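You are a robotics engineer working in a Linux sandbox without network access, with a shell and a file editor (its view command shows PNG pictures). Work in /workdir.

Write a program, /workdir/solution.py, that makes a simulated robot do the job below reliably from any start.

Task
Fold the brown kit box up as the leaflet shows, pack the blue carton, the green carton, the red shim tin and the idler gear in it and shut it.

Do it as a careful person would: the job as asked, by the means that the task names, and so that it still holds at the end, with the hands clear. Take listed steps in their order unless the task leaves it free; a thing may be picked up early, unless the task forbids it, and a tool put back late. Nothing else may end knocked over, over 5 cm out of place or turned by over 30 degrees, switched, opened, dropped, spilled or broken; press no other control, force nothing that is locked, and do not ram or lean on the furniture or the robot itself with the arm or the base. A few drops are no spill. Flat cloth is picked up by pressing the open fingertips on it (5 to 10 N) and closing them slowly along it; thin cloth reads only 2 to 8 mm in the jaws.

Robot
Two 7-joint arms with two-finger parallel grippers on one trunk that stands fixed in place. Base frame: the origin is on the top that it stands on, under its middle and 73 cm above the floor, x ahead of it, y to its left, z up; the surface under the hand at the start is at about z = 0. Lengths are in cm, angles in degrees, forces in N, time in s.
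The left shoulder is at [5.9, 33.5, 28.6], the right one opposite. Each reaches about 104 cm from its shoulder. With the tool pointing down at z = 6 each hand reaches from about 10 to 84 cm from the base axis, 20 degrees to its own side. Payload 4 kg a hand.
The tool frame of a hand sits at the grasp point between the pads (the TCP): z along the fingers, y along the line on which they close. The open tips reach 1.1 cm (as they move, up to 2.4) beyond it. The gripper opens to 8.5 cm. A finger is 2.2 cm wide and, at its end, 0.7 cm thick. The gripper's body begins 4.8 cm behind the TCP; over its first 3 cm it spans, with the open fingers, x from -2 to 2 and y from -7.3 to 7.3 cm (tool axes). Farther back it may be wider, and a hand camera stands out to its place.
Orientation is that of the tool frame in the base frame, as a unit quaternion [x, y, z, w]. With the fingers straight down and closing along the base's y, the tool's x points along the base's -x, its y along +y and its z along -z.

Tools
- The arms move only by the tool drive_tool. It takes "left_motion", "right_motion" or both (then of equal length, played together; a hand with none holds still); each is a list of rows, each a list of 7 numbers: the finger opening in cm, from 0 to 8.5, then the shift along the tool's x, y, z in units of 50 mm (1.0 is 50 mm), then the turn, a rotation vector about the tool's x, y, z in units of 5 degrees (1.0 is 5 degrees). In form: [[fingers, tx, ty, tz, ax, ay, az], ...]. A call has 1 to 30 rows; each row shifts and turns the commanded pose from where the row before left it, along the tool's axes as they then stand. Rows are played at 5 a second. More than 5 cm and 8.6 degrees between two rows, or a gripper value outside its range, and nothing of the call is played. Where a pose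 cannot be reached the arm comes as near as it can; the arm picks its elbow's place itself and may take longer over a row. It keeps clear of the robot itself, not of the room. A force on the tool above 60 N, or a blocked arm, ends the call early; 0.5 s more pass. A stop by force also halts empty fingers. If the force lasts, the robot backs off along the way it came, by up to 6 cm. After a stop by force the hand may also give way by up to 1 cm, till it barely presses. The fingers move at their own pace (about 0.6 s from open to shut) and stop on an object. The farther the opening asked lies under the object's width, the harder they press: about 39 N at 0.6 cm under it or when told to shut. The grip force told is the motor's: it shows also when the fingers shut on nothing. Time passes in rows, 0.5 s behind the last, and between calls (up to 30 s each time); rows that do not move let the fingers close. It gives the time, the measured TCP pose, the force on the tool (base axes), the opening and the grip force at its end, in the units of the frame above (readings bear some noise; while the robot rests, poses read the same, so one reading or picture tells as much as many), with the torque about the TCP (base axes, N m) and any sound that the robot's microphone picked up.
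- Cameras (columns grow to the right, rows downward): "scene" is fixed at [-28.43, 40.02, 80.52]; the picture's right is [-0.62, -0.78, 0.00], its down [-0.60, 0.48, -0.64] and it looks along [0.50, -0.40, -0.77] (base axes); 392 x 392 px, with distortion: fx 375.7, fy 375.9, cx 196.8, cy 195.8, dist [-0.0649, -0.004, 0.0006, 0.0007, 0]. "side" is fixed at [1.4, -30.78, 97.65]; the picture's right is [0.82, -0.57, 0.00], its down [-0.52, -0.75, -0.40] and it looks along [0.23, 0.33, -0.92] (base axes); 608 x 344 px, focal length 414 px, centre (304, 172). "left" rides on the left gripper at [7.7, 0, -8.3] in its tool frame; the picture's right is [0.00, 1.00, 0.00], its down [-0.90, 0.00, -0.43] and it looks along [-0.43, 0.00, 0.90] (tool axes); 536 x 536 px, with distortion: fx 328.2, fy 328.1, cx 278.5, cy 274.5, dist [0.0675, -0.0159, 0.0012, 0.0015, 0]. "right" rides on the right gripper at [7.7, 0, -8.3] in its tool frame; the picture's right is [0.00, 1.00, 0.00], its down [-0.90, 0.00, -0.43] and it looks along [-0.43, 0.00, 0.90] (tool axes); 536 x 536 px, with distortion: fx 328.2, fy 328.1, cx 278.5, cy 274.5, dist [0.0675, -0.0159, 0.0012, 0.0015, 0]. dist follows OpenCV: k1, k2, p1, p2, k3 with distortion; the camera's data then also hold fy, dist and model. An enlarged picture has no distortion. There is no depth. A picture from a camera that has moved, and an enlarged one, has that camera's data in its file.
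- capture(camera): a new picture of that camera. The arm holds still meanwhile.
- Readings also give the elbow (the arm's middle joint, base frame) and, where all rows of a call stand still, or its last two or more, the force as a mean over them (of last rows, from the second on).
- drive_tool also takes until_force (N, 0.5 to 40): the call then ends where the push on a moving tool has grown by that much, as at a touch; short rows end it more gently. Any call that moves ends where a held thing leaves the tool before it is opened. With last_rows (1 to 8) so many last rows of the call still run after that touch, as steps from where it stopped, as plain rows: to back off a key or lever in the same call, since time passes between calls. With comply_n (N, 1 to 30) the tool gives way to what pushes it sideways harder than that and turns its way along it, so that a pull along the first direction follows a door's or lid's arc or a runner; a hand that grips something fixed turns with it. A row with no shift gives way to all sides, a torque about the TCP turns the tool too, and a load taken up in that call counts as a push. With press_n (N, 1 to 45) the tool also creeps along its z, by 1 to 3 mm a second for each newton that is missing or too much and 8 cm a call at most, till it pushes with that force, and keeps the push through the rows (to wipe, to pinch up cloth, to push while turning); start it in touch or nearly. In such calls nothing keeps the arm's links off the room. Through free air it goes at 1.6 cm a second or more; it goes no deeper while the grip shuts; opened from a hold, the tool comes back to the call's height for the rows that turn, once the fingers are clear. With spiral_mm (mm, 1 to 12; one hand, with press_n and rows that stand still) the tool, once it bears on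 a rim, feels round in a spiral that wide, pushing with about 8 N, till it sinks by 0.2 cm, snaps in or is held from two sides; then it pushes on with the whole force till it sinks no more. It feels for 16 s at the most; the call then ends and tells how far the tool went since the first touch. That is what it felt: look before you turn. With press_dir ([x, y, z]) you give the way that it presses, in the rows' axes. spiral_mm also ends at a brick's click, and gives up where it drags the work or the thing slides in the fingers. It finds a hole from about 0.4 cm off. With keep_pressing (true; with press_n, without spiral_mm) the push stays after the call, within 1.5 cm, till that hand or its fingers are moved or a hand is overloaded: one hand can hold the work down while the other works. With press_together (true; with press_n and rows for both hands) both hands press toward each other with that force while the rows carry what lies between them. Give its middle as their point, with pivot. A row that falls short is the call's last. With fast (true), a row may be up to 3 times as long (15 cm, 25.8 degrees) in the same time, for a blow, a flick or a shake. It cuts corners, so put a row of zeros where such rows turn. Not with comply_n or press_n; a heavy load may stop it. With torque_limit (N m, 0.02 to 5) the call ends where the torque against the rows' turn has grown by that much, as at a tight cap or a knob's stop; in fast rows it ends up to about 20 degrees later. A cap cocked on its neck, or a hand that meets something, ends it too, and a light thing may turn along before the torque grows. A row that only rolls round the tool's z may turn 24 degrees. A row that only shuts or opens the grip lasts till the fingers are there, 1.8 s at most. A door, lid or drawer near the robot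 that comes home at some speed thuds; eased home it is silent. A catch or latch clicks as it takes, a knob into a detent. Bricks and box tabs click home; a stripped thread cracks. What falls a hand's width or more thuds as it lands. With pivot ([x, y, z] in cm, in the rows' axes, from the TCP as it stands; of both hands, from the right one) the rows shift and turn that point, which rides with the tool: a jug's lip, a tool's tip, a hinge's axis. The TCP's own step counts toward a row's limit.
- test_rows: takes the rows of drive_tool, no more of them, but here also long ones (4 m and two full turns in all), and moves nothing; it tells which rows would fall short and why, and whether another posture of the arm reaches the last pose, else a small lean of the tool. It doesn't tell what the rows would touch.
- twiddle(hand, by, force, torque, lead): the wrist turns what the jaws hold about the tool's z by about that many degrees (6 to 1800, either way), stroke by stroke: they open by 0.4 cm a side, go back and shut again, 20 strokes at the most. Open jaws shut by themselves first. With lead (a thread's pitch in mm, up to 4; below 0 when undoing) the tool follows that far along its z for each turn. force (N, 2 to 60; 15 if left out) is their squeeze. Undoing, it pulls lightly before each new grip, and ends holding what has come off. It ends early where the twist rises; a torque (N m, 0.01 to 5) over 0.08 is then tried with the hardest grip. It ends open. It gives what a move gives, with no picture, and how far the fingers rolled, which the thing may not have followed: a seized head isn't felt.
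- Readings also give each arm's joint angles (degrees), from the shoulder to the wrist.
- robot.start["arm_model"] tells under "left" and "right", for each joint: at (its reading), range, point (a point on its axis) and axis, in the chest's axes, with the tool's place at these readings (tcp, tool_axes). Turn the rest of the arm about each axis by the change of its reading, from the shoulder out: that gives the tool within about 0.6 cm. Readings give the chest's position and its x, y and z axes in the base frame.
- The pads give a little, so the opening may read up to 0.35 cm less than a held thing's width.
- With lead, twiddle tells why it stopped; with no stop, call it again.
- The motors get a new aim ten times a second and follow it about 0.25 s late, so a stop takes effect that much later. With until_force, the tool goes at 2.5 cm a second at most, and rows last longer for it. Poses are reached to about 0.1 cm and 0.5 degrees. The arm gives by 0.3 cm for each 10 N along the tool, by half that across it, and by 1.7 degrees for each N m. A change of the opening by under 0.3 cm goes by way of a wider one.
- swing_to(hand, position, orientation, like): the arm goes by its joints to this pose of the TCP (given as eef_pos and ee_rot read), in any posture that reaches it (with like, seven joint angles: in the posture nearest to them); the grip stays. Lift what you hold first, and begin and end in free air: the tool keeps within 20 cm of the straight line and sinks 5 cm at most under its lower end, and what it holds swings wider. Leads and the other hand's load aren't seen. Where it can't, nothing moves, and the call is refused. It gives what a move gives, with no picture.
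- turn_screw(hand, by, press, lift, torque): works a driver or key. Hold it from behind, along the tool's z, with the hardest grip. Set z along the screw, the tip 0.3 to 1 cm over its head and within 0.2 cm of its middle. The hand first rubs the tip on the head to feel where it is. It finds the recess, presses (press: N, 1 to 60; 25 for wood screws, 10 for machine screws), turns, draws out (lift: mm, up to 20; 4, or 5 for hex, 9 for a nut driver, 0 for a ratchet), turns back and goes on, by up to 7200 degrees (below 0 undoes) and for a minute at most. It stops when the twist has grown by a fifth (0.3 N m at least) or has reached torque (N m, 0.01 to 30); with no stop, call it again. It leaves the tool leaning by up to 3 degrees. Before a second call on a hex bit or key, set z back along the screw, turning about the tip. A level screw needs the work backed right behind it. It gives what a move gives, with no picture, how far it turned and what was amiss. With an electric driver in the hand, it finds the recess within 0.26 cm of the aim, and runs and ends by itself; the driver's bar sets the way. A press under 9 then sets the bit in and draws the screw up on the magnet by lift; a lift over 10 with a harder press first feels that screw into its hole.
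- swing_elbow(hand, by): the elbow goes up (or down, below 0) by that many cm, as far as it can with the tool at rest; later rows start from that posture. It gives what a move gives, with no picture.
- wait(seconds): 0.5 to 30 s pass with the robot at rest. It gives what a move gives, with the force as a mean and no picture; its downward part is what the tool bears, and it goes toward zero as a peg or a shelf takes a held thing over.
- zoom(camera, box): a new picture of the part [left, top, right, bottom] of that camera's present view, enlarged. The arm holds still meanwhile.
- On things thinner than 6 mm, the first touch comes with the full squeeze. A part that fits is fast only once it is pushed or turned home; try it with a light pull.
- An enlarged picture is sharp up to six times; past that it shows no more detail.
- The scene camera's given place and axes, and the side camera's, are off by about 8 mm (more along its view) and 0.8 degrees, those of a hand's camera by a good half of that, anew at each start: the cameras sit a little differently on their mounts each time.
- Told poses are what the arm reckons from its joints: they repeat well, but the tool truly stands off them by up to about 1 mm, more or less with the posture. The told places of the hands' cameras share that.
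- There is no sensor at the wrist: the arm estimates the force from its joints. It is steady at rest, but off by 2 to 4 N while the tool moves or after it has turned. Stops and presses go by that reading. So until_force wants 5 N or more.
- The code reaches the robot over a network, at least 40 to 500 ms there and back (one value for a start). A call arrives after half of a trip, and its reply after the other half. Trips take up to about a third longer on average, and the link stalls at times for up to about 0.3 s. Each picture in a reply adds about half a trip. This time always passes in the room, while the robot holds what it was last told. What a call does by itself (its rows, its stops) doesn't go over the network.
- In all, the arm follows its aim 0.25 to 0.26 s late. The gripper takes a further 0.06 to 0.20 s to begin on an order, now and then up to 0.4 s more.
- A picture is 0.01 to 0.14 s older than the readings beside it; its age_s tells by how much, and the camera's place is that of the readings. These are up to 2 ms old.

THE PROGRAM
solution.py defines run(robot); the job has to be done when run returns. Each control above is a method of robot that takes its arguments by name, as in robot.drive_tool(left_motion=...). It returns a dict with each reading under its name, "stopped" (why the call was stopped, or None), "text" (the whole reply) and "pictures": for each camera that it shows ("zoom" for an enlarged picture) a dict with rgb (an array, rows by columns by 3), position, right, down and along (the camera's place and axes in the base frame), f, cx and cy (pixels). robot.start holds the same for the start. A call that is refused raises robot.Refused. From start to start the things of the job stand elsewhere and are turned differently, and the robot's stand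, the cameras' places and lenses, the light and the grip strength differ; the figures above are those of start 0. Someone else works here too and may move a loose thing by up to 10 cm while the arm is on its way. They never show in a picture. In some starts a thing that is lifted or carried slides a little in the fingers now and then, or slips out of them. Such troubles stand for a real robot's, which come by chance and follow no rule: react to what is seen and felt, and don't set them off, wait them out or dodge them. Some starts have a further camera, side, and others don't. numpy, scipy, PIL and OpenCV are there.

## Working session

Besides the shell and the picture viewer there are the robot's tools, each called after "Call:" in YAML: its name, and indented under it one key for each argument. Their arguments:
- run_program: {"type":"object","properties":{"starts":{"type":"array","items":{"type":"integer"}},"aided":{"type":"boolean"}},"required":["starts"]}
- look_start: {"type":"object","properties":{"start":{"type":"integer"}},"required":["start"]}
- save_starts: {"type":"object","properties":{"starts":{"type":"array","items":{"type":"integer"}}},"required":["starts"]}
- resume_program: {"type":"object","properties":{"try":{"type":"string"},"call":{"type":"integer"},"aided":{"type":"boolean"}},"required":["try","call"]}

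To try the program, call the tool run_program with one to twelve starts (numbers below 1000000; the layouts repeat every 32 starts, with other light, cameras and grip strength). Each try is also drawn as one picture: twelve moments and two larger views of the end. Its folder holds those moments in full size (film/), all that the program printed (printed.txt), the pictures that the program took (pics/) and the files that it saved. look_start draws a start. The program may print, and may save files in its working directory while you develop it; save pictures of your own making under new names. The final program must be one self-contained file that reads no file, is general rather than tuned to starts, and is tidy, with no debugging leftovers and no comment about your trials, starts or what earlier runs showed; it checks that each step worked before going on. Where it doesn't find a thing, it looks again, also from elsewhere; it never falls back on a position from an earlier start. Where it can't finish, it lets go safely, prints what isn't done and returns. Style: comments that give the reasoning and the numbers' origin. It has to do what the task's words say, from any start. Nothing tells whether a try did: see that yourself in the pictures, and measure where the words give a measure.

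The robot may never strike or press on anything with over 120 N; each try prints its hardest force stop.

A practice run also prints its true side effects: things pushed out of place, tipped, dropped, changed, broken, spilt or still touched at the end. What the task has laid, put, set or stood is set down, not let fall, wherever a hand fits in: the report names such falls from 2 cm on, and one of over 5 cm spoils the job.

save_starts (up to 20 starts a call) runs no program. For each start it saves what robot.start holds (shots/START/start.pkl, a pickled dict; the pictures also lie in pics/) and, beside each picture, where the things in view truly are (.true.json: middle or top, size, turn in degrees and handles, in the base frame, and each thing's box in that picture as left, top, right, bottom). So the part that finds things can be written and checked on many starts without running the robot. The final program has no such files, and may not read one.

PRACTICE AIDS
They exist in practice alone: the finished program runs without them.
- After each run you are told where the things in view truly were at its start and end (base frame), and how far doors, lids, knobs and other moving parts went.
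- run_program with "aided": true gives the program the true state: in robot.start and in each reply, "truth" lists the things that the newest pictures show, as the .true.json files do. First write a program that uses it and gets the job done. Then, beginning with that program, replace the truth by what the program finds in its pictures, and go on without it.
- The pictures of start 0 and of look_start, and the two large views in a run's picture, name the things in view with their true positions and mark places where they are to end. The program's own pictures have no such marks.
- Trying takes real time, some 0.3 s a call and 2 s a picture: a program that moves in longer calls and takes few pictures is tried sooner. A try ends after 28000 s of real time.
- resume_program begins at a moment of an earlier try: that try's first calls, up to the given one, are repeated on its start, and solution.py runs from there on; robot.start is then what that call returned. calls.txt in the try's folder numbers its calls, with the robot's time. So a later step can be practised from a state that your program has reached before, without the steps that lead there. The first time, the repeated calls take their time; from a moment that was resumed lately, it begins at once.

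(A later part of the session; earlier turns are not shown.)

```bash
cd /workdir && cut -c1-220 runs/081_start109/log.txt
```

```text
#4 t438  q0.87 [30.5,0,0] front=89 top=85 inner=94 s+=90 fe+=90 be+=89 w+=97 s-=89 fe-=90 be-=90 w-=93
#25 t480 transfer,transfer g e0.1 g e0.1 q0.88 [g[21.1,34]] [30.5,0,0] back=39 flap=45
Trouble while trying to pack the green carton: DROP tilt
#51 t532 transfer g e0.1 q0.86 <g[-0.5,-1.1,1.2] tilt180 ? err0.5> [g[-0.6,-1.1]] [30.5,0,0] 
#62 t554 transfer,carry q0.86 <g[-0.6,-1,1.2] tilt180 ? err0.4> [30.5,0,-35] 
#72 t573 transfer,carry q0.84 <g[-0.6,-0.9,1.2] tilt180 ? err0.3> [30.6,0,-35] 
#82 t591 transfer,carry q0.77 <g[-0.6,-1,1.2] tilt180 ? err0.4> [30.6,0,-35] top=84 inner=96
#92 t609 transfer,carry q0.75 <g[-0.6,-1,1.2] tilt180 ? err0.4> [30.7,0,-35] 
#102 t628 transfer,carry q0.77 <g[-0.6,-1,1.2] tilt180 ? err0.4> [30.6,-0.1,-35] 
#112 t646 transfer,carry q0.77 <g[-0.7,-1,1.2] tilt180 ? err0.4> [30.6,0,-35] 
#122 t665 transfer,carry q0.78 <g[-0.6,-1,1.2] tilt180 ? err0.3> [30.6,0,-35] 
#132 t683 transfer,carry q0.77 <g[-0.6,-1,1.2] tilt180 ? err0.4> [30.6,0,-35] 
GIVEUP could not pack the green carton
Trouble while trying to pack the idler gear: DROP tilt
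   LOWQ  q0.61 [30.6,0.1,-36.4] []
#160 t740 transfer i e0.2 q0.88 <g[1.2,-2.7,1.2] tilt180 ? err2.9> <i[-5.8,0.2,2.3] tilt90 ? err0.2> [g[1.3,-2.7]] [i[-5.8,0.2]] [30.6,0,-35] back=35
Trouble while trying to pack the idler gear: the idler gear has moved
#175 t765 transfer g e0.1[1.2,-2.7] i e0.2[-5.8,0.2] q0.85 <g[1.2,-2.7,1.2] tilt180 ? err0.1> <i[-5.8,0.2,2.3] tilt90 ? err0.2> [30.6,0,-35] 
#205 t824 is_tipped,lay_flat,transfer g e0.1[1.2,-2.7] i e0.2[-5.8,0.2] i e0.2 i e1.1 q0.71 <g[1.2,-2.6,1.2] tilt180 ? err0.1> <i[-19.8,13.7,0.9] tilt0 ? err1.1> [i[20.6,20.5]] [30.8,-1.3,-30] back=32
Trouble while trying to pack the idler gear: the idler gear has moved
#220 t847 transfer i e1.3 q0.73 <g[1.3,-2.7,1.2] tilt180 ? err0.1> <i[-19.8,13.7,0.9] tilt0 ? err1.3> [30.8,-1.3,-30] 
#244 t896 is_tipped,transfer i e0.8 i e0.2 q0.75 <g[1.3,-2.6,1.2] tilt180 ? err0.1> <i[-20.1,15.3,0.9] tilt0  err0.2> [30.8,-1.3,-30] 
   STOP 255 stopped in row 22 (right hand): touch
   STOP 257 stopped in row 20 (right hand): touch
#266 t947 transfer i e0.3 i e0.0 q0.73 <g[1.3,-2.6,1.2] tilt180 ? err0.2> <i[-20.1,15.7,0.9] tilt0  err0.0> [30.8,-1.3,-30] 
   STOP 277 stopped in row 14 (left hand): touch
#289 t998 transfer i e0.2 i e0.2 q0.74 <g[1.3,-2.6,1.2] tilt180 ? err0.2> <i[-20,15.6,0.9] tilt0  err0.2> [30.8,-1.3,-30] 
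   STOP 300 stopped in row 21 (right hand): touch
   STOP 302 stopped in row 19 (right hand): touch
#311 t1049 transfer i e0.2 i e0.2 q0.72 <g[1.3,-2.6,1.2] tilt180 ? err0.1> <i[-20.4,15.1,0.9] tilt0  err0.2> [30.8,-1.3,-30] 
   STOP 322 stopped in row 21 (right hand): touch
   STOP 324 stopped in row 22 (right hand): touch
#333 t1101 transfer i e0.2 i e0.3 q0.74 <g[1.3,-2.6,1.2] tilt180 ? err0.1> <i[-20.6,14.6,0.9] tilt0  err0.3> [30.8,-1.3,-30] 
   STOP 344 stopped in row 22 (right hand): touch
#355 t1152 transfer i e0.2 i e0.2 q0.75 <g[1.3,-2.6,1.2] tilt180 ? err0.2> <i[-20.4,14.7,0.9] tilt0  err0.2> [30.8,-1.4,-30] 
GIVEUP could not pack the idler gear
Trouble while trying to pack the blue carton: DROP tilt
#381 t1208 transfer b e0.1 q0.74 <b[-3.2,-5.5,3.7] tilt90 ? err1.4> <g[1.4,-2.6,1.2] tilt180 ? err0.2> [b[-3.2,-5.6]] [30.9,-1.2,-30] 
Trouble while trying to pack the blue carton: the blue carton has moved
#398 t1236 transfer g e0.2[1.4,-2.6] b e0.5[-3.2,-5.5] q0.73 <b[-3.2,-5.5,3.7] tilt90 ? err0.5> <g[1.4,-2.6,1.2] tilt180 ? err0.2> [30.9,-1.2,-30] 
   STOP 408 stopped in row 7 (left hand): touch
Trouble while trying to pack the blue carton: the fingers do not get round the blue carton
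#417 t1271 is_tipped,transfer g e0.1[1.4,-2.6] b e0.5[-3.2,-5.5] q0.73 <b[-3.2,-5.5,3.7] tilt90 ? err0.5> <g[1.4,-2.6,1.2] tilt180 ? err0.1> [30.9,-1.2,-30] 
   STOP 427 stopped in row 7 (left hand): touch
Trouble while trying to pack the blue carton: the fingers do not get round the blue carton
#436 t1306 is_tipped,transfer g e0.1[1.4,-2.6] b e0.4[-3.2,-5.5] q0.73 <b[-3.2,-5.5,3.7] tilt90 ? err0.4> <g[1.3,-2.6,1.2] tilt180 ? err0.1> [30.9,-1.2,-30] 
   STOP 446 stopped in row 8 (left hand): touch
Trouble while trying to pack the blue carton: the fingers do not get round the blue carton
#455 t1342 is_tipped,transfer g e0.1[1.3,-2.6] b e0.5[-3.2,-5.5] q0.76 <b[-3.2,-5.5,3.7] tilt90 ? err0.5> <g[1.3,-2.6,1.2] tilt180 ? err0.1> [30.9,-1.3,-30] 
Trouble while trying to pack the blue carton: the blue carton is not where it should be
#472 t1372 transfer g e0.1[1.3,-2.6] b MISS q0.73 <b[-3.2,-5.6,3.7] tilt90 ? err1.6> <g[1.3,-2.6,1.2] tilt180 ? err0.1> [30.9,-1.3,-30] 
Trouble while trying to pack the blue carton: the blue carton has moved
#489 t1400 transfer g e0.2[1.3,-2.6] b e0.4[-3.2,-5.6] q0.73 <b[-3.2,-5.6,3.7] tilt90 ? err0.4> <g[1.3,-2.6,1.2] tilt180 ? err0.2> [30.9,-1.3,-30] 
   STOP 499 stopped in row 7 (left hand): touch
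Trouble while trying to pack the blue carton: the fingers do not get round the blue carton
#508 t1436 is_tipped,transfer g e0.1[1.3,-2.6] b e0.3[-3.2,-5.6] q0.77 <b[-3.1,-5.4,3.6] tilt90 ? err0.4> <g[1.5,-2.4,1.2] tilt180 ? err0.3> [31.2,-1.1,-29] be-=88
Trouble while trying to pack the blue carton: the blue carton is not where it should be
#525 t1465 transfer g e0.1[1.5,-2.4] b MISS q0.77 <b[-3.1,-5.4,3.6] tilt90 ? err1.5> <g[1.5,-2.3,1.2] tilt180 ? err0.1> [31.2,-1.1,-29] 
Trouble while trying to pack the blue carton: the blue carton has moved
#542 t1494 transfer g e0.2[1.5,-2.3] b e0.5[-3.1,-5.4] q0.75 <b[-3.1,-5.4,3.6] tilt90 ? err0.5> <g[1.5,-2.4,1.2] tilt180 ? err0.2> [31.2,-1.1,-29] 
GIVEUP could not pack the blue carton
Trouble while trying to pack the red shim tin: DROP tilt
#567 t1542 transfer r e0.1 q0.76 <b[-3.1,-5.4,3.6] tilt90 ? err0.5> <g[1.5,-2.3,1.2] tilt180 ? err0.1> <r[-3.3,2.3,1.2] tilt0 ? err0.3> [r[-3.3,2.3]] [31.2,-1.1,-29] 
#592 t1589 is_tipped,transfer g e0.2[1.5,-2.3] b e0.5[-3.1,-5.4] r e0.1[-3.3,2.3] r e0.1 q0.87 <b[-3.1,-5.1,3.6] tilt90 ? err0.6> <g[1.6,-1.8,1.2] tilt180 ? err0.4> <r[6.2,-18.6,0.9] tilt0  err0.1> [r[26.1,-21.9]] [29.5,
#614 t1630 transfer r e0.0 g e0.1[1.6,-1.8] b MISS r e0.1[-3.2,3.8] q0.87 <b[-3.1,-5.1,3.6] tilt90 ? err0.6> <g[1.6,-1.9,1.2] tilt180 ? err0.1> <r[-3.1,3.7,1.2] tilt0  err0.1> [r[-3.2,3.7]] [29.5,-2.6,-29] 
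#614 t1630 end <b[-3.1,-5.1,3.6] tilt90 ? err0.6> <g[1.6,-1.9,1.2] tilt180 ? err0.1> <r[-3.1,3.7,1.2] tilt0  err0.1> [29.5,-2.6,-29] 
wall 1502
```

```bash
cd /workdir && ls && wc -l src/*.py src_080/*.py && cat mk
```

```text
__pycache__
dev
final_080.py
lg
lga
lgs
mk
pics
runs
shots
solution.py
src
src_080
src_bak_0530
start0
tab.py
v
vw
   298 src/1_base.py
   114 src/2_model.py
   399 src/3_eyes.py
   375 src/4_job.py
   462 src/5_run.py
   297 src_080/1_base.py
    91 src_080/2_model.py
   397 src_080/3_eyes.py
   375 src_080/4_job.py
   415 src_080/5_run.py
  3223 total
#!/bin/bash
# mk [extra]: debug build;  mk final: the deliverable
cd /workdir
if [ "$1" = final ]; then cat src/[1-5]_*.py > solution.py; else cat src/[1-5]_*.py dev/dbg.py $1 > solution.py; fi
python3 -m py_compile solution.py; python3 -m pyflakes solution.py 2>/dev/null
```

```bash
cd /workdir && cat src/5_run.py
```

```text
# ---------------------------------------------------------------- the job

def resting(s):
    """Where a hand is out of the other one's way."""
    return TABLE.way((46, s * 42, 20), down(), OPEN)


CRUISE = 15.5   # a height for travel, above the open lid


def grasping(part, lean, height):
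    """The hand round a part, with the pads' lowest corner this high once they have closed on it."""
    return part.way((0, 0, height + 0.25 + HALF_WIDTH * abs(sin(lean))), down(x=lean), 5)


def narrow_opening(name):
    """How far the fingers open round a part in the box."""
    return PARTS[name][0][0] + 1.3


def midway(part):
    """A place on the way to a part that keeps the hand well ahead of the trunk and the shoulders."""
    return Frame(32, np.clip(part.y, -18, 18), part.heading)


def strokes(box):
    """The places through which the flat blank is slid to FLAT_PLACE.

    A blank that lies the wrong way round is turned about the middle of its length, midway
    between the trunk and the leaflet, by as much per stroke as the hands can follow.
    """
    swivel = wrap(FLAT_PLACE.heading - box.heading)
    if abs(swivel) <= 45:
        return [FLAT_PLACE]
    pivot, middle = vec(18, 0), -5.5
    headings = np.linspace(box.heading, box.heading + swivel, int(abs(swivel) // 38) + 2)
    if np.linalg.norm(box.world((middle, 0, 0))[:2] - pivot) < 2:
        headings = headings[1:]
    return [Frame(*(pivot - polar(middle, h)), h) for h in headings] + [FLAT_PLACE]


def work_area(box, flat):
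    """(frame, X from, X to, half width) rectangles that the box and the fingers will sweep."""
    area = [(FLAT_PLACE, -28, 21, 13.5), (FLAT_PLACE, 0.5, 3.5, 17.2)]
    if flat:
        places = [box] + strokes(box)
        for a, b in zip(places, places[1:]):
            for share in np.linspace(0, 1, 7)[1:]:
                between = a.toward(b, share)
                area += [(between, -22.5, 12.2, 13), (between, -27.4, END_X, WALL_Y)]
    return area


def clearance(area, place):
    gaps = []
    for frame, rear, front, half in area:
        x, y, _ = frame.relative(place)
        gaps.append(np.hypot(max(rear - x, x - front, 0), max(abs(y) - half, 0)))
    return min(gaps)


class Transfer:
    """One hand, at one lean, takes one part along a route of (place, height)."""

    def __init__(self, arms, eyes, name, s, lean):
        self.arms, self.eyes, self.name, self.s, self.lean = arms, eyes, name, s, lean

    def floor(self, place):
        return CARD * is_inside(self.eyes.box, place)

    def at(self, place, height, gap=None, step=4.5):
        gap = self.arms.aim[self.s].gap if gap is None else gap
        return grasping(place, self.lean, height + self.floor(place))._replace(gap=gap, step=step)

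    def move(self, *path, **options):
        self.arms.move({self.s: list(path)}, **options)

    def height(self, place):
        return self.arms.aim[self.s].p[2] - self.at(place, 0).p[2]

    def is_holding(self):
        return self.arms.aim[self.s].gap == 0 and self.arms.gap(self.s) > 1

    def feel_down(self, place, height=0):
        """Sink straight to a height, or until something is met; gives the height that is reached."""
        self.move(self.arms.above(self.s, height - self.height(place))._replace(step=0.45), until_force=9)
        return self.height(place)

    def release(self):
        """Open only a little, as there is no more room in the box."""
        self.arms.grip(self.s, min(self.arms.gap(self.s) + 1.1, OPEN))

    def look_at(self, place):
        """Measure the part from right above."""
        if self.floor(place):
            self.move(self.at(place, 8))
            self.eyes.look_inside(self.s, {self.name: place})
        else:
            self.move(self.at(place, 5))
            self.eyes.pinpoint(self.s, {self.name: place}, [self.at(place, height, OPEN) for height in (5, CRUISE)])
        if self.name not in self.eyes.parts:
            raise Trouble(f"the {self.name} is not where it should be")
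        return self.eyes.parts[self.name]

    def approach(self, source):
        """Look from right above, as the part may have been moved meanwhile; gives the corrected hold."""
        known, seen = self.eyes.parts[self.name], self.look_at(source)
        swivel = (seen.heading - known.heading + 45) % 90 - 45
        if seen.distance(known) > 1.3 or abs(swivel) > 15:
            raise Trouble(f"the {self.name} has moved")
        hold = seen._replace(heading=known.heading + swivel).place(*known.relative(source))
        self.move(self.at(hold, 5.5, narrow_opening(self.name) if self.floor(source) else OPEN))
        return hold

    def is_tipped(self, hold):
        """Shut the fingers just above the height of a lying part: they catch one that stands or leans."""
        opening = self.arms.aim[self.s].gap
        if self.feel_down(hold, 2.2) > 2.8:
            raise Trouble(f"the fingers do not get round the {self.name}")
        caught = self.arms.grip(self.s) > 1
        self.arms.grip(self.s, opening)
        return caught

    def pick_up(self, hold, square, tipped):
        length, width, height = PARTS[self.name][0]
        if self.feel_down(hold) > (2.3 if tipped else 0.6):
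            raise Trouble(f"the fingers do not get round the {self.name}")
        least, most = height if tipped else width, length if square else np.hypot(length, width)
        if not least - 0.7 < self.arms.grip(self.s) < most + 0.5:
            raise Trouble(f"the {self.name} is not squarely in the fingers")

    def take_along(self, route):
        """Carry the part and lower it; gives the height at which it met something."""
        hanging = self.height(route[0][0])
        first, *rest = (self.at(place, height + hanging) for place, height in route)
        self.move(first._replace(step=2), *rest)
        height = self.feel_down(route[-1][0]) if self.is_holding() else None
        if not self.is_holding():
            del self.eyes.parts[self.name]
            self.eyes.attitudes[self.name] = ANYHOW
            raise Trouble(f"the {self.name} slipped out")
        return height

    def lay_flat(self, part):
        """Push a part that stands on edge over backward, which leaves its label on top."""
        before, beyond = (part.place(x, 0)._replace(heading=0) for x in (3.5, -1))
        self.move(self.at(before, 6, 0), wait=0.6)
        self.feel_down(before, 3)
        self.move(self.at(beyond, 3, step=0.5))

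    def run(self, route):
        source, target = route[0][0], route[-1][0]
        self.move(self.at(midway(source), CRUISE), self.at(source, CRUISE))
        here = source
        try:
            hold = self.approach(source)
            fallen = self.eyes.may_be_tipped(self.name)
            tipped = fallen and self.is_tipped(hold)
            self.pick_up(hold, self.floor(target) > 0, tipped)
            if self.take_along(route) > 0.8 and self.floor(target):
                self.take_along(route[::-1])  # it sits so far off in the fingers that it meets a wall or a neighbour
            else:
                here = target
            self.release()
            if fallen and not tipped:
                self.eyes.attitudes[self.name] = LEVEL
            seen = self.look_at(here)
            if tipped:
                self.lay_flat(seen)
                self.look_at(here)
        finally:
            if self.is_holding():
                self.feel_down(here)
                self.release()
            self.move(self.arms.above(self.s, CRUISE - self.height(here)), self.at(midway(here), CRUISE))


class Job:
    # Two rows of two, with room for the fingers between the parts and beside the walls.
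    SPOTS = [(x, y) for x in (-3.2, 2.5) for y in (-3.7, 3.7)]

    def __init__(self, robot):
        self.arms = Arms(robot)
        self.eyes = Eyes(self.arms)
        self.creased = set()

    @property
    def box(self):
        return self.eyes.box

    @property
    def angles(self):
        return self.eyes.angles

    def let_go(self):
        """Open what holds anything and lift both hands clear of the box."""
        arms = self.arms
        for s in SIDES:
            try:
                if arms.gap(s) > CARD / 2:
                    arms.grip(s, min(arms.gap(s) + 2, OPEN))
                arms.move({s: [arms.above(s, np.clip(25 - arms.aim[s].p[2], 0, 12))]})
            except Trouble as trouble:
                print(f"The {HAND[s]} hand could not rise: {trouble}")

    def achieve(self, what, act, done, creases=(), tries=4):
        """Do a step and look, until it is seen to be done.  A step that moves the box gives its new place."""
        for _ in range(tries):
            if done():
                return
            near = None
            try:
                near = act()
            except Trouble as trouble:
                print(f"Trouble while trying to {what}: {trouble}")
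                self.let_go()
            self.eyes.measure(creases, near)
        if not done():
            raise GiveUp(f"could not {what}")

    def is_at(self, place, distance=0.8, angle=3):
        return self.box.distance(place) < distance and abs(wrap(self.box.heading - place.heading)) < angle

    # ---- parts

    def others(self, name):
        return [part for other, part in self.eyes.parts.items() if other != name]

    def obstacles(self, name):
        """Points along the raised panels' edges and round the other parts."""
        points = [np.linspace(face, np.roll(face, 1, 0), 8).reshape(-1, 3)
                  for _, face in slabs(self.box, self.angles).values()]
        points += [part.world([(*polar(2.6, a), 1.8) for a in range(0, 360, 30)]) for part in self.others(name)]
        points = np.concatenate(points)
        return points[points[:, 2] > 1]

    def holds(self, name, exact):
        """(cost, place) for the fingers on a part; there are more if it need not be set down exactly."""
        part, is_round = self.eyes.parts[name], PARTS[name][1]
        any_way = [part._replace(heading=yaw) for yaw in range(-150, 151, 10)]
        square = any_way if is_round else [part._replace(heading=wrap(part.heading + a)) for a in range(0, 360, 90)]
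        holds = [(0, hold) for hold in square]
        if not exact:
            # A carton by two corners; any part so far off that its middle just stays between the pads.
            holds += [(100, hold) for hold in any_way if not is_round]
            holds += [(cost + 50, hold.place(x, 0)) for cost, hold in holds for x in (-1, 1)]
        if is_inside(self.box, part):
            holds = [(cost + 200 * self.crowding(name, hold), hold) for cost, hold in holds]
        return holds

    def crowding(self, name, hold):
        """By how much, in the box, the fingers' backs would overlap the walls and their tips the other parts."""
        half = narrow_opening(name) / 2
        backs = [self.box.relative(hold.place(x, s * (half + 1.9))) for x in (-HALF_WIDTH, HALF_WIDTH) for s in SIDES]
        overlaps = [max(abs(x) - DOUBLE_X, abs(y) - WALL_Y) for x, y, _ in backs]
        overlaps += [3.5 - hold.place(0, s * (half + PAD)).distance(part) for part in self.others(name) for s in SIDES]
        return max(0, *overlaps)

    def grasps(self, name, targets):
        """Ways to take a part to one of `targets` without brushing anything, the most upright first.

        Near an arm's base only a leaning hand, or the other arm, can reach.  The hand leans
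        about its closing line only, so that both pads stay level on the low part.
        """
        holds = self.holds(name, exact=any(is_inside(self.box, target) for target in targets))
        obstacles = np.concatenate([self.obstacles(name)] + [self.arms.chain[s].base for s in SIDES])
        options = []
        for s, (cost, source), lean in itertools.product(SIDES, holds, (0, -12, 12, -24, 24, 32)):
            chain, other = self.arms.chain[s], self.arms.chain[-s]

            def has_room(place):
                # In the box the hand may lean far only away from the nearer wall.
                toward_wall = lean * np.sign(self.box.relative(place).x)
                if is_inside(self.box, place) and (lean if place is source else not -24 <= toward_wall <= 12):
                    return False
                wrist = chain.wrist(grasping(place, lean, 0))
                return (25.5 < np.linalg.norm(wrist - chain.shoulder) < 69 and wrist[0] > -12
                        and np.linalg.norm((wrist - other.shoulder)[:2]) > 17 and np.linalg.norm(wrist[:2]) > 11)

            target = has_room(source) and next(filter(has_room, targets), None)
            if target and (is_inside(self.box, source)
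                           or min(hand_room(grasping(source, lean, z), obstacles) for z in (0, 4, 8, 12)) > 0.3):
                wrist = chain.wrist(grasping(source, lean, 0))
                cost += abs(lean) + 0.1 * abs(source.heading - bearing(wrist - chain.shoulder) / 2)
                if s * source.y < 0:
                    cost += 20 + 2 * max(0, 14 - wrist[0])
                options.append((cost, s, source, lean, target))
        return [option[1:] for option in sorted(options)]

    def route(self, name, source, lean, target):
        """(place, height) for carrying a part, no higher than need be in case it should slip."""
        obstacles, route = self.obstacles(name), []
        for chain in self.arms.chain.values():
            if np.linalg.norm(chain.from_base(source)) < 9.5:
                # So near an arm's base it could catch on it while rising: draw it away first.
                free = Frame(*(source[:2] + polar(3, bearing(chain.from_base(source)))), source.heading)
                route, source = [(source, 0.5), (free, 0.5)], free
        places = [source, target] if is_inside(self.box, source) else [source, midway(source), target]
        for start, end in zip(places, places[1:]):
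            def is_clear(height):
                high = obstacles[obstacles[:, 2] > height - 1.4]
                return not len(high) or all(hand_room(grasping(start.toward(end, share), lean, height), high) > 3
                                            for share in np.linspace(0, 1, 12))

            height = next(filter(is_clear, np.arange(3.5, CRUISE, 1.5)), CRUISE)
            route += [(start, height), (end, height)]
        return route

    def transfer(self, name, targets):
        """Pick a part up and set it down at the first of the places that suits."""
        self.arms.park({s: resting(s) for s in SIDES})
        for s, source, lean, target in self.grasps(name, targets)[:30]:
            route = self.route(name, source, lean, target)
            descent = [(source, height) for height in (CRUISE, 10, 5, 2.5, 0)]
            pushes = [(target.place(*polar(4, a)), 3) for a in range(0, 360, 90) if self.eyes.may_be_tipped(name)]
            path = [(midway(source), CRUISE), *descent, *route, (target, 0), *pushes, (target, CRUISE)]
            if self.arms.can_reach(s, [grasping(place, lean, height) for place, height in path]):
                return Transfer(self.arms, self.eyes, name, s, lean).run(route)
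        raise OutOfReach(f"the {name} is out of reach")

    def set_aside(self, name, area):
        part = self.eyes.parts[name]
        rows = (22, 26) if self.eyes.may_be_tipped(name) else (22, 26, 30)  # laid flat, it must not pass the table's edge
        free = [Frame(x, s * y, 0) for x in rows for y in range(22, 40, 3) for s in SIDES]
        free = [f for f in free if clearance(area, f) > 4.5 and all(f.distance(p) > 9.5 for p in self.others(name))]
        self.transfer(name, sorted(free, key=Frame(30, part.y, 0).distance))

    def clear_table(self, flat=False):
        """Set aside the parts that lie where the blank or the folding fingers will pass."""
        area = work_area(self.box, flat)
        for name, (size, is_round) in PARTS.items():
            radius = size[0] / 2 if is_round else np.hypot(*size[:2]) / 2
            self.achieve(f"set the {name} aside", lambda: self.set_aside(name, area),
                         lambda: clearance(area, self.eyes.parts[name]) > radius, tries=6)

    def free_spots(self, parts):
        """The spots, in the box's frame, on which none of these parts lies."""
        return [spot for spot in self.SPOTS if all(self.box.place(*spot).distance(part) > 2.5 for part in parts)]

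    def is_packed(self, name):
        """Whether a part lies in the box, clear of the flap, of the wings and of the spots still to be filled."""
        part = self.eyes.parts[name]
        corners = self.box.relative(part).world(part_shape(name)[0])
        rim = along_edges(corners[corners[:, 2] > 0], 4)[:, :2]
        needed = (2.6, 3.4)  # half of the largest part, and of it with the fingers
        blocks = any((abs(rim - spot) < needed).all(1).any() for spot in self.free_spots(self.eyes.parts.values()))
        return (is_inside(self.box, part) and rim[:, 0].max() < TUCK_X and abs(rim[:, 1]).max() < TUCK_Y
                and not blocks and not self.eyes.may_be_tipped(name))

    def put_parts_in(self):
        def put_in(name):
            if self.box.distance(PACK_PLACE) > 4:  # it has been pushed away
                return carry(self.arms, self.box, PACK_PLACE)
            with suppress(OutOfReach):
                if not self.eyes.may_be_tipped(name):
                    return self.transfer(name, [self.box.place(*spot) for spot in self.free_spots(self.others(name))])
            with suppress(OutOfReach):
                return self.set_aside(name, work_area(self.box, flat=False))
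            # Then the open lid hangs over it, so turn that to the other side.
            return carry(self.arms, self.box, PACK_PLACE.place(0, 0, 35 * np.sign(self.eyes.parts[name].y)))

        def turn_of(name):
            """First what lies askew in the box, then what is near an arm's base and so allows few grasps."""
            part = self.eyes.parts[name]
            return not is_inside(self.box, part), min(np.linalg.norm(self.arms.chain[s].from_base(part)) for s in SIDES)

        for name in sorted(PARTS, key=turn_of):
            self.achieve(f"pack the {name}", lambda: put_in(name), lambda: self.is_packed(name), tries=10)

    def pack(self):
        self.move_box(PACK_PLACE)
        self.put_parts_in()
        self.move_box(SHUT_PLACE)
        # A last look at all four before the lid hides them: they may have slid.
        self.arms.park({LEFT: self.box.way((0, 0, CRUISE), down(), OPEN), RIGHT: resting(RIGHT)})
        self.eyes.look_inside(LEFT, dict(self.eyes.parts))
        self.eyes.measure()
        self.put_parts_in()

    # ---- box

    def place_blank(self):
        self.clear_table(flat=True)
        self.achieve("slide the blank into place", lambda: drag(self.arms, self.box, strokes(self.box)[0]),
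                     lambda: self.is_at(FLAT_PLACE), tries=16)

    def fold_front(self):
        def act():
            wall = self.angles["front"]
            steps.append(roll_front if wall < 25 else catch_front if wall < 75 else lock_front)
            steps[-1](self.arms, self.box)

        def is_locked():
            """Both tabs have clicked and were pressed home, which rolling alone does not do."""
            return self.arms.clicks >= 2 and self.angles["front"] > 75 and steps[-1] is not roll_front

        steps, self.arms.clicks = [], 0
        self.achieve("fold and lock the front wall", act, is_locked, FRONT, tries=6)

    def move_box(self, goal):
        self.achieve("move the box", lambda: carry(self.arms, self.box, goal), lambda: self.is_at(goal, 1.2, 5))

    def fold_lid(self):
        arms = self.arms

        def act():
            raise_lid(arms, self.box, self.angles)
            box = self.eyes.box = LID_PLACE
            for s in SIDES:
                if ("wing", s) not in self.creased:
                    fold_wing(arms, box, s)
                    self.creased.add(("wing", s))
                if s == LEFT:
                    hand_over(arms, box)
            fold_flap(arms, box)
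            self.creased.add("flap")
            return SHUT_PLACE

        # Wings and flap hardly show in the outline; the finger gaps have told that they were bent.
        self.achieve("fold the lid's wings and flap", act, lambda: len(self.creased) == 3, LID_PARTS)

    def fold(self):
        arms = self.arms
        self.eyes.survey()
        self.place_blank()
        for s in SIDES:
            self.clear_table()
            self.achieve("raise a side", lambda: raise_side(arms, self.box, s),
                         lambda: self.angles["side", s] > 65, [("side", s)])
        for s in SIDES:
            self.achieve("fold a front ear", lambda: fold_ear(arms, self.box, s, 1),
                         lambda: self.angles["front ear", s] > 60, [("front ear", s), ("side", s)])
        self.fold_front()
        self.move_box(LID_PLACE)
        for s in SIDES:
            self.achieve("fold a back ear", lambda: fold_ear(arms, self.box, s, -1),
                         lambda: self.angles["back ear", s] > 70, [("back ear", s)])
        self.fold_lid()

    def shut(self):
        def act():
            if lid_slope(self.angles) > 70:  # else the lid is in the way of the carrying hand
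                self.move_box(SHUT_PLACE)
            shut_lid(self.arms, self.box, self.angles)

        self.achieve("shut the lid", act, lambda: lid_slope(self.angles) < 5, ["lid", "back"], tries=5)


def run(robot):
    job = Job(robot)
    to_do = [("folding the box", job.fold), ("packing the parts", job.pack), ("shutting the lid", job.shut)]
    try:
        while to_do:
            to_do[0][1]()
            to_do.pop(0)
        print("The box is folded, packed and shut.")
    except (GiveUp, Trouble) as reason:
        job.let_go()
        print(f"Stopped: {reason}. Not done: {', '.join(what for what, _ in to_do)}.")
        for name in PARTS:
            if name not in job.eyes.parts or not job.is_packed(name):
                print(f"The {name} is not packed.")
```

```bash
cd /workdir && cat src/1_base.py src/2_model.py
```

```text
"""Fold the brown kit box from its flat blank, pack four parts in it and shut it.

The leaflet's order is kept: sides up, front ears in, front wall up and its inner wall
rolled into the slots, back ears in, back wall and lid up, wings and flap in; then the parts
go in and the lid is tucked shut.  Mostly one hand holds the box while the other folds.

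Creased card springs back to a little over half of the angle it was bent to, so each panel
that has to stand by itself is bent far past a right angle.  Only the lid's flap is left
springy: its push against the front wall is what keeps the lid shut.

Between steps both hand cameras look at the box, and a hinged model of it is fitted to its
outline.  That gives the place for the next step and shows whether the last one worked.

Units are cm, degrees, N and s.  The box frame has its origin under the middle of the
bottom, X toward the front wall, Y to the left.  A side s is +1 (left) or -1 (right).
"""
import itertools
import re
from collections import namedtuple
from contextlib import suppress
from functools import lru_cache

import cv2
import numpy as np
from scipy import ndimage
from scipy.optimize import least_squares
from scipy.spatial.transform import Rotation

LEFT, RIGHT = 1, -1
SIDES = (LEFT, RIGHT)
HAND = {LEFT: "left", RIGHT: "right"}


class Trouble(Exception):
    """A step did not go as planned; it may be tried again."""


class OutOfReach(Trouble):
    """No hand can take a part the way that was asked."""


class GiveUp(Exception):
    """The job cannot be finished."""


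# ---------------------------------------------------------------- geometry

def vec(*values):
    return np.array(values, float)


def sin(degrees):
    return np.sin(np.radians(degrees))


def cos(degrees):
    return np.cos(np.radians(degrees))


def polar(radius, degrees):
    return radius * vec(cos(degrees), sin(degrees))


def bearing(v):
    return np.degrees(np.arctan2(v[1], v[0]))


def wrap(degrees):
    return (degrees + 180) % 360 - 180


def turn(axis, degrees):
    """Rotation matrix about the axis 'x', 'y' or 'z'."""
    i, j = {"x": (1, 2), "y": (2, 0), "z": (0, 1)}[axis]
    R = np.eye(3)
    R[i, i] = R[j, j] = cos(degrees)
    R[i, j], R[j, i] = -sin(degrees), sin(degrees)
    return R


def down(yaw=0, x=0, y=0):
    """Fingers down, the camera toward `yaw`, the wrist leaning toward +X and +Y by x and y."""
    return turn("x", -y) @ turn("y", x) @ turn("z", yaw) @ np.diag([1.0, -1.0, -1.0])


# The fingertips, from the gripper's data and from touching the table with them.
OPEN = 8.5
PAD = 0.65          # a pad's thickness, so half that of the shut fingers
HALF_WIDTH = 1.1    # half a finger's width


def tip_reach(gap):
    """How far the tips stand beyond the TCP: they swing forward as they close."""
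    return np.interp(gap, [1, 3, 4, 5, 6, 7, 8, 8.5], [2.39, 2.33, 2.22, 2.07, 1.87, 1.61, 1.29, 1.1])


def hand_room(way, points):
    """The least distance of the points from the open fingers, their links, and the body with its camera."""
    low = np.array([(-1.1, -5.3, -1.5), (-2, -7.3, -8), (-5.4, -4, -30)])
    high = np.array([(1.1, 5.3, 2.1), (2, 7.3, -1.5), (10, 4, -6.3)])
    local = ((points - way.p) @ way.R)[:, None]
    return np.linalg.norm(local - np.clip(local, low, high), axis=2).min()


# A waypoint: TCP, tool axes, finger opening, and the longest row on the way there.
Way = namedtuple("Way", "p R gap step", defaults=(4.5,))


class Frame(namedtuple("Frame", "x y heading")):
    """A place and a heading on the table."""

    def world(self, points):
        return np.asarray(points, float) @ turn("z", self.heading).T + (self.x, self.y, 0)

    def place(self, x, y, heading=0):
        """The frame that lies at this place and heading in this one."""
        return Frame(*self.world((x, y, 0))[:2], self.heading + heading)

    def relative(self, other):
        """Another frame as seen from this one."""
        x, y, _ = vec(other.x - self.x, other.y - self.y, 0) @ turn("z", self.heading)
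        return Frame(x, y, wrap(other.heading - self.heading))

    def distance(self, other):
        return np.hypot(other.x - self.x, other.y - self.y)

    def toward(self, other, share):
        """The frame that lies this share of the way to another."""
        return Frame(*(self + share * vec(other.x - self.x, other.y - self.y, wrap(other.heading - self.heading))))

    def way(self, point, R, gap=0.0, step=4.5, at=(0, 0)):
        """The waypoint that brings the fingertips' spot `at` (tool x, y) to `point`."""
        R = turn("z", self.heading) @ R
        return Way(self.world(point) - R @ vec(*at, tip_reach(gap)), R, gap, step)


TABLE = Frame(0, 0, 0)


# ---------------------------------------------------------------- arms

class Chain:
    """One arm's kinematics, from the model that the robot gives of itself."""

    def __init__(self, start, hand):
        model, chest = start["arm_model"][hand], vec(*start["chest position"])
        self.at = vec(*model["at"])
        self.points = np.array(model["point"]) + chest
        self.axes = np.array(model["axis"], float)
        self.axes /= np.linalg.norm(self.axes, axis=1, keepdims=True)
        self.tcp, self.tool = vec(*model["tcp"]) + chest, np.array(model["tool_axes"]).T
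        self.shoulder = self.points[1]
        self.hand_length = np.linalg.norm(self.points[5] - self.tcp)
        # Points 0.5 cm off the arm's base, a column of radius 4.6 that ends just above the shoulder.
        self.base = np.array([(*(self.points[0, :2] + polar(5.1, a)), z)
                              for a in range(0, 360, 20) for z in np.arange(0, self.shoulder[2] + 4, 1.5)])

    def from_base(self, place):
        return place[:2] - self.points[0, :2]

    def wrist(self, way):
        return way.p - self.hand_length * way.R[:, 2]

    def span(self, way):
        """From shoulder to wrist; the elbow's range keeps it between 24.5 and 71."""
        return np.linalg.norm(self.wrist(way) - self.shoulder)

    def forward(self, joints):
        """TCP, tool axes, and each joint's point and axis at these joint angles."""
        R, shift, points, axes = np.eye(3), np.zeros(3), [], []
        turns = Rotation.from_rotvec(self.axes * np.radians(joints - self.at)[:, None]).as_matrix()
        for point, axis, Q in zip(self.points, self.axes, turns):
            points.append(R @ point + shift)
            axes.append(R @ axis)
            shift, R = R @ (point - Q @ point) + shift, R @ Q
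        return R @ self.tcp + shift, R @ self.tool, np.array(points), np.array(axes)

    def posture(self, way):
        """Joint angles for a waypoint with the elbow straight up (third joint at zero)."""
        joints = vec(-bearing(self.wrist(way) - self.shoulder), 25, 0, 100, 0, 55, 0)
        for _ in range(60):
            p, R, points, axes = self.forward(joints)
            error = np.r_[(way.p - p) / self.hand_length,
                          Rotation.from_matrix(way.R @ R.T).as_rotvec(), -np.radians(joints[2])]
            J = np.r_[np.cross(axes, p - points).T / self.hand_length, axes.T, np.eye(7)[2:3]]
            change = np.linalg.solve(J.T @ J + 1e-4 * np.eye(7), J.T @ error)
            largest = np.abs(change).max()
            if largest < 1e-3:
                break
            joints += np.degrees(change) * min(1, 0.4 / largest)
        return wrap(joints)


class Arms:
    """Drives the hands through absolute waypoints, keeping track of their commanded poses."""

    def __init__(self, robot):
        self.robot, self.reading, self.clicks = robot, robot.start, 0
        self.chain = {s: Chain(robot.start, HAND[s]) for s in SIDES}
        self.aim = {s: Way(*self.pose(s), min(self.gap(s), OPEN)) for s in SIDES}

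    def pose(self, s):
        return (vec(*self.reading[HAND[s] + "_eef_pos"]),
                Rotation.from_quat(self.reading[HAND[s] + "_ee_rot"]).as_matrix())

    def gap(self, s):
        return self.reading[HAND[s] + "_finger_gap"]

    def sync(self):
        """Take the measured poses for the commanded ones: true in free air and after a stop."""
        self.aim = {s: Way(*self.pose(s), self.aim[s].gap) for s in SIDES}

    def call(self, control, **arguments):
        try:
            reply = getattr(self.robot, control)(**arguments)
        except self.robot.Refused as refusal:
            raise Trouble(f"{control} was refused: {refusal}") from None
        if "left_eef_pos" in reply:
            self.reading = reply
        self.clicks += str(reply.get("heard", "")).count("click")
        return reply

    @staticmethod
    def rows(start, end, count):
        """`count` equal rows for a straight move between two waypoints."""
        twist = Rotation.from_matrix(start.R.T @ end.R).as_rotvec() / count
        rows = []
        for i in range(count):
            R = start.R @ Rotation.from_rotvec(twist * i).as_matrix()
            gap = np.clip(start.gap + (end.gap - start.gap) * (i + 1) / count, 0, OPEN)
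            rows.append(np.r_[gap, R.T @ (end.p - start.p) / count / 5, np.degrees(twist) / 5].tolist())
        return rows

    @staticmethod
    def row_count(start, end):
        angle = np.degrees(Rotation.from_matrix(start.R.T @ end.R).magnitude())
        return int(np.ceil(max(np.linalg.norm(end.p - start.p) / end.step, angle / 8.4, 1) - 1e-6))

    def move(self, paths, wait=0.0, **options):
        """Play {side: waypoints}, the hands reaching their n-th together; gives False if a touch ended it."""
        rows, stage, aim = {s: [] for s in paths}, [], dict(self.aim)
        for i in range(max(map(len, paths.values())) + round(wait * 5)):
            goal = {s: path[min(i, len(path) - 1)] for s, path in paths.items()}
            count = max(self.row_count(aim[s], goal[s]) for s in paths)
            for s in paths:
                rows[s] += self.rows(aim[s], goal[s], count)
            stage += [i] * count
            aim.update(goal)
        for first in range(0, len(stage), 30):
            motions = {HAND[s] + "_motion": rows[s][first:first + 30] for s in paths}
            reply = self.call("drive_tool", **motions, **options)
            why = reply["stopped"] or ("out of reach" in reply["text"] and "a pose is out of reach")
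            if not why:
                continue
            told = re.search(r"row (\d+)", reply["stopped"] or reply["text"])
            row = min(first + (int(told[1]) if told else 30), len(stage)) - 1
            for s in paths:
                self.aim[s] = self.aim[s]._replace(gap=rows[s][row][0])
            self.sync()
            if "left the tool" in why:
                # Card that yields between the fingers also ends a call this way, so go on:
                # the finger gap tells the caller whether something is really lost.
                rest = {s: path[min(stage[row], len(path) - 1):] for s, path in paths.items()}
                return self.move(rest, wait, **options)
            if "as was asked" in why:
                return False
            raise Trouble(why)
        self.aim = aim
        return True

    def grip(self, s, gap=0.0):
        """Open or shut one hand where it stands; gives the opening that it reaches."""
        self.move({s: [self.aim[s]._replace(gap=gap)]}, wait=0.2)
        return self.gap(s)

    def above(self, s, height):
        """The waypoint straight above a hand's commanded pose."""
        return self.aim[s]._replace(p=self.aim[s].p + (0, 0, height), step=4.5)

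    def can_reach(self, s, path):
        rows = [self.rows(a, b, 1)[0] for a, b in zip([self.aim[s]] + path, path)]
        return "fall short" not in self.call("test_rows", **{HAND[s] + "_motion": rows})["text"]

    def swing(self, s, way):
        self.call("swing_to", hand=HAND[s], position=way.p.tolist(),
                  orientation=Rotation.from_matrix(way.R).as_quat().tolist(),
                  like=self.chain[s].posture(way).tolist())
        self.sync()

    def park(self, ways):
        """Move to rest in free air.  Elbows wander during rows, so set them upright again."""
        self.move({s: [way] for s, way in ways.items()}, wait=0.2)
        for s, way in ways.items():
            drift = self.chain[s].posture(way) - self.reading[HAND[s] + "_joint angles"]
            if np.abs(drift).max() > 20:
                self.swing(s, way)


# ---------------------------------------------------------------- the box and the parts

# Creases and panel widths, measured on rectified pictures of the flat blank.
CARD = 0.3
WALL_X, WALL_Y, WALL = 6.9, 9.15, 4.3   # the bottom's half length and width, a wall's height
EAR_X = 6.6                             # the ears' creases
TOP_X, INNER_X, END_X = 11.25, 11.9, 16.2   # the front wall's two top creases and its cut end
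LID, FLAP = 12.8, 3.4                   # lengths of the lid and of its flap
WING_Y = 8.7                            # the wings' creases
DOUBLE_X = 6.6                          # middle of the finished, three-ply front wall
TUCK_X, TUCK_Y = 5.7, 8.0               # flap and wings come down between here and the walls


def mirrored(*half):
    return [*half, *((x, -y) for x, y in reversed(half))]


# Each panel: its parent, its crease's distance from the middle, the bearing in which it
# lies beyond that crease, and its outline on the flat blank.
PANELS = {
    "bottom": (None, 0, 0, mirrored((WALL_X, WALL_Y), (-WALL_X, WALL_Y))),
    "front": ("bottom", WALL_X, 0, mirrored((TOP_X, 9.25), (WALL_X, 9.25))),
    "top": ("front", TOP_X, 0, mirrored((INNER_X, 8.95), (TOP_X, 8.95))),
    "inner": ("top", INNER_X, 0, mirrored((END_X, 8.65), (INNER_X, 8.95))),
    "back": ("bottom", WALL_X, 180, mirrored((-WALL_X, 9.2), (-11.2, 9.2))),
    "lid": ("back", 11.2, 180, mirrored((-11.2, 8.75), (-24, 8.75))),
    "flap": ("lid", 24, 180, mirrored((-24, 8.4), (-26.2, 8.3), (-27.4, 7.4))),
}
for side in SIDES:
    PANELS.update({(name, side): (*hinge, [(x, side * y) for x, y in outline]) for name, *hinge, outline in (
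        ("side", "bottom", WALL_Y, side * 90, [(6.65, WALL_Y), (6.65, 13.45), (-6.65, 13.45), (-6.65, WALL_Y)]),
        ("front ear", ("side", side), EAR_X, 0, [(6.6, 9.5), (12.2, 9.5), (12.2, 12.3), (10.2, 13.3), (6.6, 13.3)]),
        ("back ear", ("side", side), EAR_X, 180, [(-6.6, 9.5), (-11.7, 9.5), (-11.7, 12.3), (-9.7, 13.3), (-6.6, 13.3)]),
        ("wing", "lid", WING_Y, side * 90, [(-11.9, WING_Y), (-13.4, 11), (-15.8, 12.15), (-22.1, 12.15), (-23.4, WING_Y)]),
    )})

FRONT = ["front", "top", "inner"]
EARS = {(ear, side) for ear in ("front ear", "back ear") for side in SIDES}
LID_PARTS = ["back", "lid", "flap", ("wing", LEFT), ("wing", RIGHT)]

# The shapes in which the card comes to rest when a crease has been worked on.
SHAPES = {
    "front": [dict(zip(FRONT + [("side", LEFT), ("side", RIGHT)], angles))
              for angles in ((0, 30, 40), (51, 56, 48), (90, 80, 99, 90, 90))],
    "back": [dict(zip(LID_PARTS, angles)) for angles in ((38, 5), (38, 5, 45, 96, 96))],
    "lid": [dict(zip(LID_PARTS, angles)) for angles in ((40, 47, 50, 96, 96), (87, 80, 90, 95, 95), (87, 94, 85, 95, 95))],
}
for side in SIDES:
    SHAPES["side", side] = [{("side", side): 87, ("front ear", side): -35, ("back ear", side): -35}]
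SHAPES.update({ear: [{ear: 88}] for ear in EARS})


def slabs(box, angles):
    """Each panel's corners on the table, as [outer face, inner face], for the creases' angles."""
    placed, corners = {None: (turn("z", box.heading), vec(box.x, box.y, CARD / 2))}, {}
    for name, (parent, distance, toward, outline) in PANELS.items():
        R, shift = placed[parent]
        fold = turn("z", toward) @ turn("y", -angles.get(name, 0)) @ turn("z", -toward)
        crease = vec(*polar(distance, toward), 0)
        R, shift = placed[name] = R @ fold, shift + R @ (crease - fold @ crease)
        corners[name] = np.array([[(x, y, z) for x, y in outline] for z in (-CARD / 2, CARD / 2)]) @ R.T + shift
    return corners


def is_inside(box, place):
    x, y, _ = box.relative(place)
    return abs(x) < WALL_X and abs(y) < WALL_Y


def lid_slope(angles):
    """By how much the lid stands open."""
    return 180 - angles["back"] - angles["lid"]


GEAR = "idler gear"
# Size (length, width, height) and whether the part is round.
PARTS = {
    "blue carton": ((5.0, 5.0, 2.0), False),
    "green carton": ((5.2, 4.4, 1.8), False),
    "red shim tin": ((4.8, 4.8, 1.8), True),
    GEAR: ((4.2, 4.2, 1.7), True),
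}

# The attitudes in which a part may rest: the tilt of its top toward X, and its turn about its own axis.
RIGHT_WAY_UP = [(0, 0)]
LEVEL = RIGHT_WAY_UP + [(180, 0)]
ANYHOW = LEVEL + list(itertools.product((30, 60, 90, 135), (0, 90, 180, 270)))


@lru_cache(maxsize=None)
def part_shape(name, tilt=0, spin=0):
    """The corners of a part and those of its label, in its own frame.

    A carton's white label is its top, but for a band of 42 per cent along one long side.
    The lying gear cannot be told from its shadow, which widens its foot by a fifth.
    """
    (length, width, height), is_round = PARTS[name]
    outline = np.array([polar(length / 2, a) for a in range(0, 360, 24)] if is_round
                       else list(itertools.product((-length / 2, length / 2), (-width / 2, width / 2))))
    foot = outline * (1.2 if name == GEAR and not tilt else 1)
    label = [] if is_round else itertools.product((-length / 2, length / 2), (-width / 2, 0.08 * width))
    points = np.array([(*p, -height / 2) for p in foot] + [(*p, height / 2) for p in (*outline, *label)])
    points = points @ (turn("y", tilt) @ turn("z", spin)).T
    return np.split(points - (0, 0, points[:, 2].min()), [2 * len(outline)])


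# Where the box is worked on.  The trunk's bracket ends at x = 7; the table may end at
# x = 35, or the leaflet rise from x = 43; and a wrist cannot come within 25 cm of its shoulder.
FLAT_PLACE = Frame(22.5, 0, 0)      # a hand still fits beyond the flat front end
LID_PLACE = Frame(31.5, 0, 0)       # the hands reach the back ears and the upright lid
PACK_PLACE = Frame(30.5, 0, 0)      # the open lid hangs over none of the parts
SHUT_PLACE = Frame(30.5, -1.5, 20)  # turned, so that hands pass both the leaflet and the trunk
```

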